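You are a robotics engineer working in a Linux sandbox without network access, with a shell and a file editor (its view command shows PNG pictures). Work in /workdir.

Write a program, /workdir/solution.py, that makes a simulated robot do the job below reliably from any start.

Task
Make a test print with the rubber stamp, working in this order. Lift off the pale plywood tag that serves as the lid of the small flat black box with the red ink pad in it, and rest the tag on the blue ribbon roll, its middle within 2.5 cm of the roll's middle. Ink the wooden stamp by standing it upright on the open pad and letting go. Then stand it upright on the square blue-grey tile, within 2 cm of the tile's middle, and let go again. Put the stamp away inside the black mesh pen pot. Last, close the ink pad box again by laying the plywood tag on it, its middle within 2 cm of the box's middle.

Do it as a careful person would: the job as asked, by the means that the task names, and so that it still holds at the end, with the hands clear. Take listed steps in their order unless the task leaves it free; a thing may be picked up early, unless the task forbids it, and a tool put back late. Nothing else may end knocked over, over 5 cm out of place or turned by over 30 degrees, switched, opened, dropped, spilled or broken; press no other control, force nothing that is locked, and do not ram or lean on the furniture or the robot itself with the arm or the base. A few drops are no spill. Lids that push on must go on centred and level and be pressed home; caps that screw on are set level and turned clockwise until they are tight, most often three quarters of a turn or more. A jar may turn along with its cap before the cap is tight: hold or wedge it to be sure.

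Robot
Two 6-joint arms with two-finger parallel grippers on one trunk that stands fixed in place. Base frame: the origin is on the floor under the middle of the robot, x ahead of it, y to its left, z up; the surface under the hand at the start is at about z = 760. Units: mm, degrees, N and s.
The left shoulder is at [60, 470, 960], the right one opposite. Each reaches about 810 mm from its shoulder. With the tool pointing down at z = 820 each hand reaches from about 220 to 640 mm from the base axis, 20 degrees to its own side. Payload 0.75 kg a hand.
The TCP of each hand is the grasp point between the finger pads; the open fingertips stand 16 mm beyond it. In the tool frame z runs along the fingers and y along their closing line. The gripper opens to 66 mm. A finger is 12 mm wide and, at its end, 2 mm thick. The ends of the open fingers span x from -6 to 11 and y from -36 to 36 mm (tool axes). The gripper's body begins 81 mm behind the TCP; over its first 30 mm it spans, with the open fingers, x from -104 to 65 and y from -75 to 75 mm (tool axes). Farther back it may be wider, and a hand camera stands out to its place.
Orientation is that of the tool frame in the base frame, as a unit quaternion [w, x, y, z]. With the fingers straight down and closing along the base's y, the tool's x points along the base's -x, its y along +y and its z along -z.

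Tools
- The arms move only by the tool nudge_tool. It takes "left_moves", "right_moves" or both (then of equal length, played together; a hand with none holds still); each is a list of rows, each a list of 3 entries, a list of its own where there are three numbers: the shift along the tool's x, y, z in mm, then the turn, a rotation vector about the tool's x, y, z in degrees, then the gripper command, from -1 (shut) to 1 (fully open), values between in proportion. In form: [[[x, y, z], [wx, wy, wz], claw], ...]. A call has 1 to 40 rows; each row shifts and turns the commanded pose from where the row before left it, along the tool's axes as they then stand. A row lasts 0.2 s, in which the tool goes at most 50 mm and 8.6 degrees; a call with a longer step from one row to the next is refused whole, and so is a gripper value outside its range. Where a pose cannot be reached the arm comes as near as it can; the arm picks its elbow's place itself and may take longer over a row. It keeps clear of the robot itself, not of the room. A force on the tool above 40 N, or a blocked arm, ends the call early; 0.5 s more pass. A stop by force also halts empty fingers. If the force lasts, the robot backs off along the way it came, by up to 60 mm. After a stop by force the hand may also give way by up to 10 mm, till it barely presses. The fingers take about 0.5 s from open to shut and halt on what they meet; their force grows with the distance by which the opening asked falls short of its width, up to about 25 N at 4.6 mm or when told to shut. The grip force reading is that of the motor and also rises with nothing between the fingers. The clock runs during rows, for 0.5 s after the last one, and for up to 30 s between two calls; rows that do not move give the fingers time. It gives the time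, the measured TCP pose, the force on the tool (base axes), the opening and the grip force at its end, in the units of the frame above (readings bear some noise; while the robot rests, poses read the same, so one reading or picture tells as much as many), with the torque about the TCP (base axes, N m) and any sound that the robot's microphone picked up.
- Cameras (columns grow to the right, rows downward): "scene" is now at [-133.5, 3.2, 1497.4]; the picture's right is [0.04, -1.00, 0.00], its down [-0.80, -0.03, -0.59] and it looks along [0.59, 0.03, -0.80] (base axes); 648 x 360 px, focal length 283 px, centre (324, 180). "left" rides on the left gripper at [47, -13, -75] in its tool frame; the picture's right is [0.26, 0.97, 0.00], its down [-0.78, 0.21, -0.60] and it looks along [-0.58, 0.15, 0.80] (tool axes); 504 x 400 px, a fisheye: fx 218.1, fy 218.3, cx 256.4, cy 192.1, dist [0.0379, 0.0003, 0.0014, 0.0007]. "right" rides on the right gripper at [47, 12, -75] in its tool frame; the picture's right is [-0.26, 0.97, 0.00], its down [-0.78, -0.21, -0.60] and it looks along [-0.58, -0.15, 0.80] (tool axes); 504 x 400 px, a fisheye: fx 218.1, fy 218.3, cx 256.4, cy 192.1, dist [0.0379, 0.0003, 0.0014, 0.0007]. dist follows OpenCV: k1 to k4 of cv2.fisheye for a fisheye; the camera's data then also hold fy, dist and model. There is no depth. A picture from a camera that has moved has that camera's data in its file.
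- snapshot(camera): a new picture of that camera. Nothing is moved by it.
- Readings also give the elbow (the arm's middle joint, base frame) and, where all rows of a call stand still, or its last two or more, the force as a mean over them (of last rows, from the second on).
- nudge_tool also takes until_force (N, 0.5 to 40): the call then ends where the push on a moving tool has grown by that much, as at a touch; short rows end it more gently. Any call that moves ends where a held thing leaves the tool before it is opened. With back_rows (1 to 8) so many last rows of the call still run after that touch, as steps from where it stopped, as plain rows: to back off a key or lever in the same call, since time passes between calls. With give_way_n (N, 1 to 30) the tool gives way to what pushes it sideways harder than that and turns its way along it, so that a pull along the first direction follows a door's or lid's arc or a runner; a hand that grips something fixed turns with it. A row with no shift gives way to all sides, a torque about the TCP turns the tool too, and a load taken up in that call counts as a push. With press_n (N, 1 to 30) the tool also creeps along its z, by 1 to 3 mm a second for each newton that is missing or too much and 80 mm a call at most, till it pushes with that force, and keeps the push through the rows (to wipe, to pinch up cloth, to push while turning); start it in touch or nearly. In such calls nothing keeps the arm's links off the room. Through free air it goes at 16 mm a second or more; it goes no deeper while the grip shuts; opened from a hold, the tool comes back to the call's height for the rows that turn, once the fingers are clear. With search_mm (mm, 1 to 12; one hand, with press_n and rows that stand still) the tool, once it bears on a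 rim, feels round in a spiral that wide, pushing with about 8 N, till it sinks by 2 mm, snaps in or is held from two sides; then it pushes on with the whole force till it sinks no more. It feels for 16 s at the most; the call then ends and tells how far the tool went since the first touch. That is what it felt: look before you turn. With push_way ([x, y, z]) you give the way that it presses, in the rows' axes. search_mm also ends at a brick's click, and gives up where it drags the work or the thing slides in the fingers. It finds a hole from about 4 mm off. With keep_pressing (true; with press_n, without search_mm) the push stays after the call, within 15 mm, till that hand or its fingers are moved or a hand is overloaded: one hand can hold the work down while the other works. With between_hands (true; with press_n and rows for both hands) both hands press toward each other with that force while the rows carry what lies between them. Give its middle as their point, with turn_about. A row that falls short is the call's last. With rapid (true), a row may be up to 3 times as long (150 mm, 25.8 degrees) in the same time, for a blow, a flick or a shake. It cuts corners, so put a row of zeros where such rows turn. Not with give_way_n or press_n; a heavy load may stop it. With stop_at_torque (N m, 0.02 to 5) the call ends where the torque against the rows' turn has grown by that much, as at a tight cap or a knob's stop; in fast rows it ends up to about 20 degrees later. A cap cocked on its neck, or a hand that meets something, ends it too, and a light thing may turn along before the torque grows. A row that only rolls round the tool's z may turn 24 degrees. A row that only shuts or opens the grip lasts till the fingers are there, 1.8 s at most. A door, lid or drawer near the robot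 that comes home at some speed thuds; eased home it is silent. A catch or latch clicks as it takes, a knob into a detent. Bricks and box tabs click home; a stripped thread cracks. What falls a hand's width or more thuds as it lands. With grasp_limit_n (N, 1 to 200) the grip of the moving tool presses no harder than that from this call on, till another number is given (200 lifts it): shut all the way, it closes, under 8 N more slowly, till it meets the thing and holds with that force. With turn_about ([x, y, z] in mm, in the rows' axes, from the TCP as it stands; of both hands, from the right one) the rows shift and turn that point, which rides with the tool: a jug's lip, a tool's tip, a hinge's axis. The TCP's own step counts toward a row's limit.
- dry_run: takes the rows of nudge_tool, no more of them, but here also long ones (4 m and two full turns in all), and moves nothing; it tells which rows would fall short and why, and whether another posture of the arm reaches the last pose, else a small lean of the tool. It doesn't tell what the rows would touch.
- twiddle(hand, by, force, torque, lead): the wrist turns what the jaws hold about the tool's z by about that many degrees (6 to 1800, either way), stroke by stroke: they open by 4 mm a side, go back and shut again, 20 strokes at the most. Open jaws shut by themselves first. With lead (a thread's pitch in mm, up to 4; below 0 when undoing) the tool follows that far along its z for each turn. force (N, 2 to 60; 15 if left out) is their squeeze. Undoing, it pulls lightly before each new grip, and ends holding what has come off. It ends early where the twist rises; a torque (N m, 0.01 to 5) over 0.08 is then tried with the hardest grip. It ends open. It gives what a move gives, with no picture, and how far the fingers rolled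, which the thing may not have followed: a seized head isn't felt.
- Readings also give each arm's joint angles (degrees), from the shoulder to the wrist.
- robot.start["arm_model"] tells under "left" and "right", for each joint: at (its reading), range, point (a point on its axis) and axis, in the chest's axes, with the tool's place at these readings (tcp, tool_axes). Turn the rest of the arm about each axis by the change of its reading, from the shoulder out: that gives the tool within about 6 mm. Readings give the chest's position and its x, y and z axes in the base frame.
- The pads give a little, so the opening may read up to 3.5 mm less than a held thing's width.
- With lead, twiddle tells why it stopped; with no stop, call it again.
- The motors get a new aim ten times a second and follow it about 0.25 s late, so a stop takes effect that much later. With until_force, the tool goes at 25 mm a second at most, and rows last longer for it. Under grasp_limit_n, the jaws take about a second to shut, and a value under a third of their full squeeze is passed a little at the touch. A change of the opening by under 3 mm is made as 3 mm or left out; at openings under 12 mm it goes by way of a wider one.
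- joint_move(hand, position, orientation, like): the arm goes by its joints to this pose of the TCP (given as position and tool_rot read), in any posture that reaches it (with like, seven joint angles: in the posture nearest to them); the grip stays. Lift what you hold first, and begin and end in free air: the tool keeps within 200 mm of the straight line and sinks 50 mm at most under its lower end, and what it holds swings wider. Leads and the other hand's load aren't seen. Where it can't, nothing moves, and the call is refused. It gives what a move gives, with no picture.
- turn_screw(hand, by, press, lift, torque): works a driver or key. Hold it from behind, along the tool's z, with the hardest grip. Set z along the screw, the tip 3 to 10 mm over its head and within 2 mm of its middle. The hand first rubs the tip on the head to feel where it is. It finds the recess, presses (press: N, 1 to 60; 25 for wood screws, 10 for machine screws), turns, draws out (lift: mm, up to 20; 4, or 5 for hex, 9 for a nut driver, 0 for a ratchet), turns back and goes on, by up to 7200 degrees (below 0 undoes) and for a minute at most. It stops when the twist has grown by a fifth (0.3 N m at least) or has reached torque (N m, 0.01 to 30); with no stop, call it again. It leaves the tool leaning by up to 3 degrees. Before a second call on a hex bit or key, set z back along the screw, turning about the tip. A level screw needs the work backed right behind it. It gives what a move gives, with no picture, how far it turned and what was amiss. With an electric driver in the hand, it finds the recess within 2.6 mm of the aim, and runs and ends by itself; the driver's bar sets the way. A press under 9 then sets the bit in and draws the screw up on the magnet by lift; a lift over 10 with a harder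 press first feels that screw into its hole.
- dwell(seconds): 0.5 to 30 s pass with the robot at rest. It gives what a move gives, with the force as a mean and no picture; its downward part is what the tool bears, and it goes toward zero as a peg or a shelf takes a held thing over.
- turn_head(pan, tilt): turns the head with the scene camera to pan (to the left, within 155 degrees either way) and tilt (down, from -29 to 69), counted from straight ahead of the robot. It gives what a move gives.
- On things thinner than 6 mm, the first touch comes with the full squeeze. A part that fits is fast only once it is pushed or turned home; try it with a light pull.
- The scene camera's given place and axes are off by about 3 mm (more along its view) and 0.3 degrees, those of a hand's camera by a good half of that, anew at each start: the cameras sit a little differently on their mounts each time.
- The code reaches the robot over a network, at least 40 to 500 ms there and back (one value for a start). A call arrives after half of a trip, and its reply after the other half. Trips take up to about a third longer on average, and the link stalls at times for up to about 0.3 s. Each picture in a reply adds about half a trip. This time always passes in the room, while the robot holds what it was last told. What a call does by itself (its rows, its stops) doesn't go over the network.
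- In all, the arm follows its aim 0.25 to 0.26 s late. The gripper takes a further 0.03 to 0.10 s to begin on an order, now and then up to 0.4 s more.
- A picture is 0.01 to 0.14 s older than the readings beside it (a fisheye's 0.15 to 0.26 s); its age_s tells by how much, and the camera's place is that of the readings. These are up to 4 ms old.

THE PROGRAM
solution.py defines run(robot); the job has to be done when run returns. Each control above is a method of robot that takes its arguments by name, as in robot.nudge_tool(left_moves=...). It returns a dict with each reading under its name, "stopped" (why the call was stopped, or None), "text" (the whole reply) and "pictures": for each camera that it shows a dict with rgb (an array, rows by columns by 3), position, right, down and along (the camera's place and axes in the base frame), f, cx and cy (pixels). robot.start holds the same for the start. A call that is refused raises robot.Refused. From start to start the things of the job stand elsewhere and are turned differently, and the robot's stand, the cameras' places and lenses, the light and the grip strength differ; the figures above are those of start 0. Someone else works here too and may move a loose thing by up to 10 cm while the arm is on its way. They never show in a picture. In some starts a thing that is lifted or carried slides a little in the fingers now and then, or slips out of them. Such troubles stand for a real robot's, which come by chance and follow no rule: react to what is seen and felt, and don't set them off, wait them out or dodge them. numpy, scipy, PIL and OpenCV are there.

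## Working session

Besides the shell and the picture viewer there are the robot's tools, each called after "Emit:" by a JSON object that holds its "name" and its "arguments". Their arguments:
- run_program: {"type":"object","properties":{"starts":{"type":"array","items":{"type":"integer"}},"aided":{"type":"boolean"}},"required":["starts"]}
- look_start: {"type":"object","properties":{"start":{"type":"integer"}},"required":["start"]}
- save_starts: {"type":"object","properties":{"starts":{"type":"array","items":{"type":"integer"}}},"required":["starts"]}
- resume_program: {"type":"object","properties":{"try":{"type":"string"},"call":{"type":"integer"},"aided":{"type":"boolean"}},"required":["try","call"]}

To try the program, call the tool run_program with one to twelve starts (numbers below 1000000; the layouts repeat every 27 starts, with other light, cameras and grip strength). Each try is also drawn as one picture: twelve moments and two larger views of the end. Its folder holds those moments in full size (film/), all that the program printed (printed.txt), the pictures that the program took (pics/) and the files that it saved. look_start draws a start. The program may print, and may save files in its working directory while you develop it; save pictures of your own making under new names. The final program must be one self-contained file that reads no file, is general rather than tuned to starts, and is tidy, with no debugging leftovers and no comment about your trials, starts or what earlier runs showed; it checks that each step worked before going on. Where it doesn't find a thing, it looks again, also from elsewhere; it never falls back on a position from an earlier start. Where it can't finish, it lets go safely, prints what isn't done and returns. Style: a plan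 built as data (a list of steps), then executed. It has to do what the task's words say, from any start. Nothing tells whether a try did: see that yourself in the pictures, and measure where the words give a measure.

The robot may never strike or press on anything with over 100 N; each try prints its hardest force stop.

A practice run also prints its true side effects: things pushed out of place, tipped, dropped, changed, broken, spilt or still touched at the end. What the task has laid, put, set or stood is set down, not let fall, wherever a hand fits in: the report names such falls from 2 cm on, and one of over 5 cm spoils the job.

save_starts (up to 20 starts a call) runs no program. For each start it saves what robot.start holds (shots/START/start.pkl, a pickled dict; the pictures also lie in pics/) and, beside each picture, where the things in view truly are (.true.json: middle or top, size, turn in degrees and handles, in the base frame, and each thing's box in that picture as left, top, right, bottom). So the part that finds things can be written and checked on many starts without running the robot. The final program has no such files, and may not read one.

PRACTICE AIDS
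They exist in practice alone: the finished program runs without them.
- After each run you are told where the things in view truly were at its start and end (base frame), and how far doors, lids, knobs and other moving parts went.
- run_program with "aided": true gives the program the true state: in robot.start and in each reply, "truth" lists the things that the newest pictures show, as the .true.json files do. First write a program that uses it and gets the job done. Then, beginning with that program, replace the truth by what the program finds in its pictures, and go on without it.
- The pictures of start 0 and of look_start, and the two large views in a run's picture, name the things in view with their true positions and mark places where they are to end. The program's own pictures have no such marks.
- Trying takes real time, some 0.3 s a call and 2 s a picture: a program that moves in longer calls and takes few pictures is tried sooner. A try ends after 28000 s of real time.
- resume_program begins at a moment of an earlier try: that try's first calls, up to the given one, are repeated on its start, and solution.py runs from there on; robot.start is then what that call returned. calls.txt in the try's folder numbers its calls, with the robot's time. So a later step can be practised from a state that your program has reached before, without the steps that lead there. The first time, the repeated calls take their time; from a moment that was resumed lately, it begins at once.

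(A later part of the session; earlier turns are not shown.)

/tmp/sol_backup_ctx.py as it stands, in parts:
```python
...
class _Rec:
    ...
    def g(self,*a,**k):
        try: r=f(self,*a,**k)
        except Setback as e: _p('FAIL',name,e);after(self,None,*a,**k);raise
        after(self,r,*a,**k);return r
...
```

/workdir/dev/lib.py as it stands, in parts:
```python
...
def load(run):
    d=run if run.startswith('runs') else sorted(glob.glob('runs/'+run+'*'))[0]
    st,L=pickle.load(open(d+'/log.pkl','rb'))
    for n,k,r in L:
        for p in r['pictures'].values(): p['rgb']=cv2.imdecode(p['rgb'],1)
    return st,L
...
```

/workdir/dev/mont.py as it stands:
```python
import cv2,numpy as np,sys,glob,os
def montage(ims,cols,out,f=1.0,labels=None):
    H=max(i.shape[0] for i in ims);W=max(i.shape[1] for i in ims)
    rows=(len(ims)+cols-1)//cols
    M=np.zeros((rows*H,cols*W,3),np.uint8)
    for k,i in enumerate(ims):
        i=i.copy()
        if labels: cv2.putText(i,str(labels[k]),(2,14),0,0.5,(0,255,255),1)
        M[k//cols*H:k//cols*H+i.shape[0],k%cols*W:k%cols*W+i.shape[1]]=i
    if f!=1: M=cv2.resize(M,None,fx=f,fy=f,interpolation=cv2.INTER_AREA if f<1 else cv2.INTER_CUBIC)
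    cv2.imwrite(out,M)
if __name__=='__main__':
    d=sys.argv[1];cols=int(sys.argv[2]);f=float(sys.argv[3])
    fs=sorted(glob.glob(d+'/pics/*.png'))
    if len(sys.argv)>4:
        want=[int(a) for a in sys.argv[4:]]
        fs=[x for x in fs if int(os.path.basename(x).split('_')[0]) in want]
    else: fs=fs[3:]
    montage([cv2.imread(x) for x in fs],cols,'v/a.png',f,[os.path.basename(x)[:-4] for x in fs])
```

View /workdir/runs/030_start405/film.png

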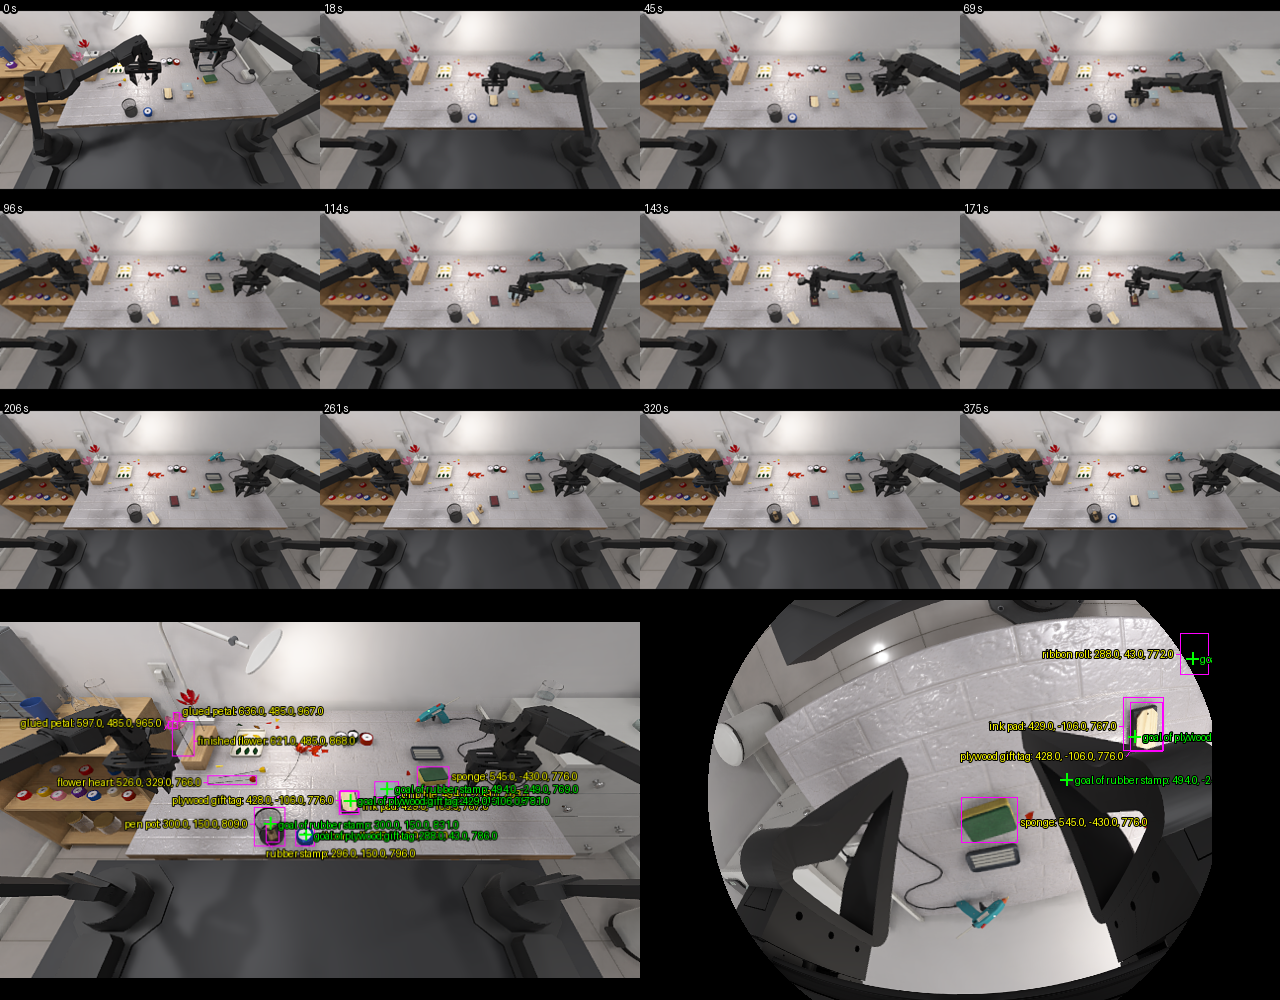

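```bash
cd /workdir && ls runs/030_start405 runs/030_start405/film && ls runs/030_start405/pics | head -80 && cat dev/pics.py && cat dev/lib.py && head -5 runs/030_start405/calls.txt | cut -c1-300
```

```text
runs/030_start405:
calls.txt
film
film.png
pics
printed.txt
solution.py

runs/030_start405/film:
00_0s.png
01_18s.png
02_45s.png
03_69s.png
04_96s.png
05_114s.png
06_143s.png
07_171s.png
08_206s.png
09_261s.png
10_320s.png
11_375s.png
000_left.json
000_left.png
000_right.json
000_right.png
000_scene.json
000_scene.png
002_left.json
002_left.png
005_right.json
005_right.png
008_scene.json
008_scene.png
013_right.json
013_right.png
021_right.json
021_right.png
029_right.json
029_right.png
034_right.json
034_right.png
037_scene.json
037_scene.png
042_right.json
042_right.png
050_right.json
050_right.png
060_right.json
060_right.png
066_right.json
066_right.png
082_right.json
082_right.png
085_scene.json
085_scene.png
090_right.json
090_right.png
098_right.json
098_right.png
108_right.json
108_right.png
113_right.json
113_right.png
120_right.json
120_right.png
135_right.json
135_right.png
138_scene.json
138_scene.png
142_right.json
142_right.png
150_right.json
150_right.png
160_right.json
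160_right.png
165_right.json
165_right.png
171_right.json
171_right.png
188_right.json
188_right.png
190_scene.json
190_scene.png
194_right.json
194_right.png
202_right.json
202_right.png
209_right.json
209_right.png
214_right.json
214_right.png
220_right.json
220_right.png
234_right.json
234_right.png
237_scene.json
237_scene.png
241_left.json
241_left.png
249_left.json
249_left.png
import sys,pickle,cv2,numpy as np,glob
sys.path.insert(0,'/workdir/dev')
from mont import montage
d=glob.glob('runs/'+sys.argv[1]+'*')[0] if not sys.argv[1].startswith('runs') else sys.argv[1]
st,L=pickle.load(open(d+'/log.pkl','rb'));cols=int(sys.argv[2]);f=float(sys.argv[3]);ims=[];lab=[]
for k in map(int,sys.argv[4:]):
    for p in L[k-1][2]['pictures'].values():
        im=cv2.imdecode(p['rgb'],1)[...,::-1]
        if im.shape[1]>600: im=cv2.resize(im[60:260,198:450],None,fx=2,fy=2,interpolation=cv2.INTER_CUBIC)
        ims.append(np.ascontiguousarray(im));lab.append(k)
montage(ims,cols,'v/a.png',f,lab)
import sys,json,pickle,glob,time
sys.path.insert(0,'/workdir/dev')
from mont import montage
exec(''.join(open(f).read() for f in sorted(glob.glob('/workdir/src/*.py'))))
np.set_printoptions(suppress=True,precision=2,linewidth=200)
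NAMES={'plywood gift tag':TAG,'ink pad':BOX,'rubber stamp':STAMP,'drip tile':TILE,'ribbon roll':ROLL,'pen pot':POT}
def truth(s):
    T={}
    for c in ('scene','left','right'):
        for t in json.load(open(f'/workdir/shots/{s}/pics/000_{c}.true.json'))['things']:
            if t['name'] in NAMES and t['centre'][0]<700: T.setdefault(NAMES[t['name']],shift(*t['centre'][:2],t['foot_top_z'][0])@turn(Z,t['yaw']))
    return T
def start(s): return pickle.load(open(f'/workdir/shots/{s}/start.pkl','rb'))
def read_pose(r,h):
    P=shift(r[h+'_position']);P[:3,:3]=Rotation.from_quat(np.roll(r[h+'_tool_rot'],-1)).as_matrix();return P
def draw(view,poses,screens=(),f=1):
    im=cv2.resize(view.rgb[...,::-1].astype(np.uint8),None,fx=f,fy=f,interpolation=cv2.INTER_CUBIC)
    for th,P in poses.items():
        for c,p,t in visible_marks(view,th,P,list(screens)+screens_of(poses,th)):
            for u in view.project(p): cv2.circle(im,tuple(np.round((u+.5)*f-.5).astype(int).tolist()),0,(0,255,0) if c in('red',) else (0,0,255),-1)
    return im

def load(run):
    d=run if run.startswith('runs') else sorted(glob.glob('runs/'+run+'*'))[0]
    st,L=pickle.load(open(d+'/log.pkl','rb'))
    for n,k,r in L:
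        for p in r['pictures'].values(): p['rgb']=cv2.imdecode(p['rgb'],1)
    return st,L
def truth_of(r):
    T={}
    for t in r.get('truth') or []:
        if t['name'] in NAMES and t['centre'][0]<700: T.setdefault(NAMES[t['name']],t)
    return T
1 4.8 s nudge_tool
2 5.1 s snapshot
3 8.8 s nudge_tool
4 9.1 s snapshot
5 10.7 s turn_head
```

```bash
cd /workdir && cat runs/030_start405/printed.txt; cat runs/030_start405/pics/085_scene.json; cat dev/mont.py; for s in 400 401 402 403 404 405 406 407 408 409 410 411; do echo $s $(ls runs/030_start$s/pics | grep scene.png | cut -c1-3); done
```

```text
Setback: the tag slipped out of the fingers
Done: lift the tag off the box and rest it on the ribbon roll
Done: ink the stamp by standing it on the pad
Done: stand the stamp on the tile
Done: put the stamp into the pen pot
Done: close the box with the tag
{"position": [-131.9, 0.1, 1499.5], "right": [0.0006, -1.0, 0.0], "down": [-0.7878, -0.0005, -0.6159], "along": [0.6159, 0.0004, -0.7878], "f": 262.8, "cx": 324.0, "cy": 180.0, "age_s": 0.029}import cv2,numpy as np,sys,glob,os
def montage(ims,cols,out,f=1.0,labels=None):
    H=max(i.shape[0] for i in ims);W=max(i.shape[1] for i in ims)
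    rows=(len(ims)+cols-1)//cols
    M=np.zeros((rows*H,cols*W,3),np.uint8)
    for k,i in enumerate(ims):
        i=i.copy()
        if labels: cv2.putText(i,str(labels[k]),(2,14),0,0.5,(0,255,255),1)
        M[k//cols*H:k//cols*H+i.shape[0],k%cols*W:k%cols*W+i.shape[1]]=i
    if f!=1: M=cv2.resize(M,None,fx=f,fy=f,interpolation=cv2.INTER_AREA if f<1 else cv2.INTER_CUBIC)
    cv2.imwrite(out,M)
if __name__=='__main__':
    d=sys.argv[1];cols=int(sys.argv[2]);f=float(sys.argv[3])
    fs=sorted(glob.glob(d+'/pics/*.png'))
    if len(sys.argv)>4:
        want=[int(a) for a in sys.argv[4:]]
        fs=[x for x in fs if int(os.path.basename(x).split('_')[0]) in want]
    else: fs=fs[3:]
    montage([cv2.imread(x) for x in fs],cols,'v/a.png',f,[os.path.basename(x)[:-4] for x in fs])
400 000 007 054 105 158 207 263 302
401 000 007 058 108 159 211 265 305
402 000 007 056 106 151 203 256 310
403 000 007 054 105 156 204 258 303
404 000 007 053 105 158 213 258
405 000 008 037 085 138 190 237 288 332
406 000 007 057 109 157 204 258 299
407 000 007 059 114 163 211 265 310
408 000 007 054 106 154 204 258 301
409 000 007 060 109 160 207 261 306
410 000 007 056 105 153 200 254 322
411 000 007 054 106 157 204 258 303
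```

```bash
cd /workdir && cat > dev/audit.py <<'E'
"""Independent check of the intermediate steps: top-down rectified crops around the TRUE support centres."""
import sys,json,glob,cv2,numpy as np
sys.path.insert(0,'/workdir/dev')
from mont import montage
def crop(png,centre,z,radii,half=70,px=1.0):
    c=json.load(open(png[:-4]+'.json'));im=cv2.imread(png)
    R=np.array([c['right'],c['down'],c['along']]);g=np.arange(-half,half,1/px)
    P=np.dstack(np.broadcast_arrays(centre[0]-g[:,None],centre[1]-g[None],z))
    s=(P-c['position'])@R.T;u=(s[...,:2]/s[...,2:]*c['f']+[c['cx'],c['cy']]).astype(np.float32)
    o=cv2.remap(im,u[...,0],u[...,1],cv2.INTER_CUBIC);m=int(half*px)
    for r in radii: cv2.circle(o,(m,m),int(r*px),(0,255,0),1,cv2.LINE_AA)
    return o
def audit(run,T,out='v/a.png'):
    ims=[];lab=[]
    for s,(roll,box,tile,skip) in T.items():
        fs=sorted(glob.glob(f'runs/{run}_start{s}/pics/*_scene.png'))[2+skip:]
        ims+=[crop(fs[0],roll,788,[25],px=1.4),crop(fs[1],box,783,[20],px=1.4),crop(fs[2],tile,774,[20],px=1.4)];lab+=[f'{s} roll',f'{s} pad',f'{s} tile']
    montage(ims,6,out,1,lab)
E
cat > /tmp/a30.py <<'E'
import sys;sys.path.insert(0,'/workdir/dev')
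from audit import *
audit('030',{400:((259,-30),(430,-50),(355,-252),0),401:((332,-81),(430,-50),(465,-234),0),402:((282,-29),(430,0),(463,-221),0),403:((363,137),(430,50),(461,-152),0),
404:((299,70),(430,50),(419,-71),0),405:((288,43),(430,-100),(493,-249),1),406:((260,37),(430,-50),(410,-278),0),407:((292,-52),(430,-50),(558,-222),0),
408:((337,-67),(430,-50),(565,-217),0),409:((269,128),(430,0),(411,-110),0),410:((274,-11),(430,-150),(579,-249),0),411:((277,105),(430,-50),(451,-133),0)})
E
python /tmp/a30.py
```

```text
(no output)
```

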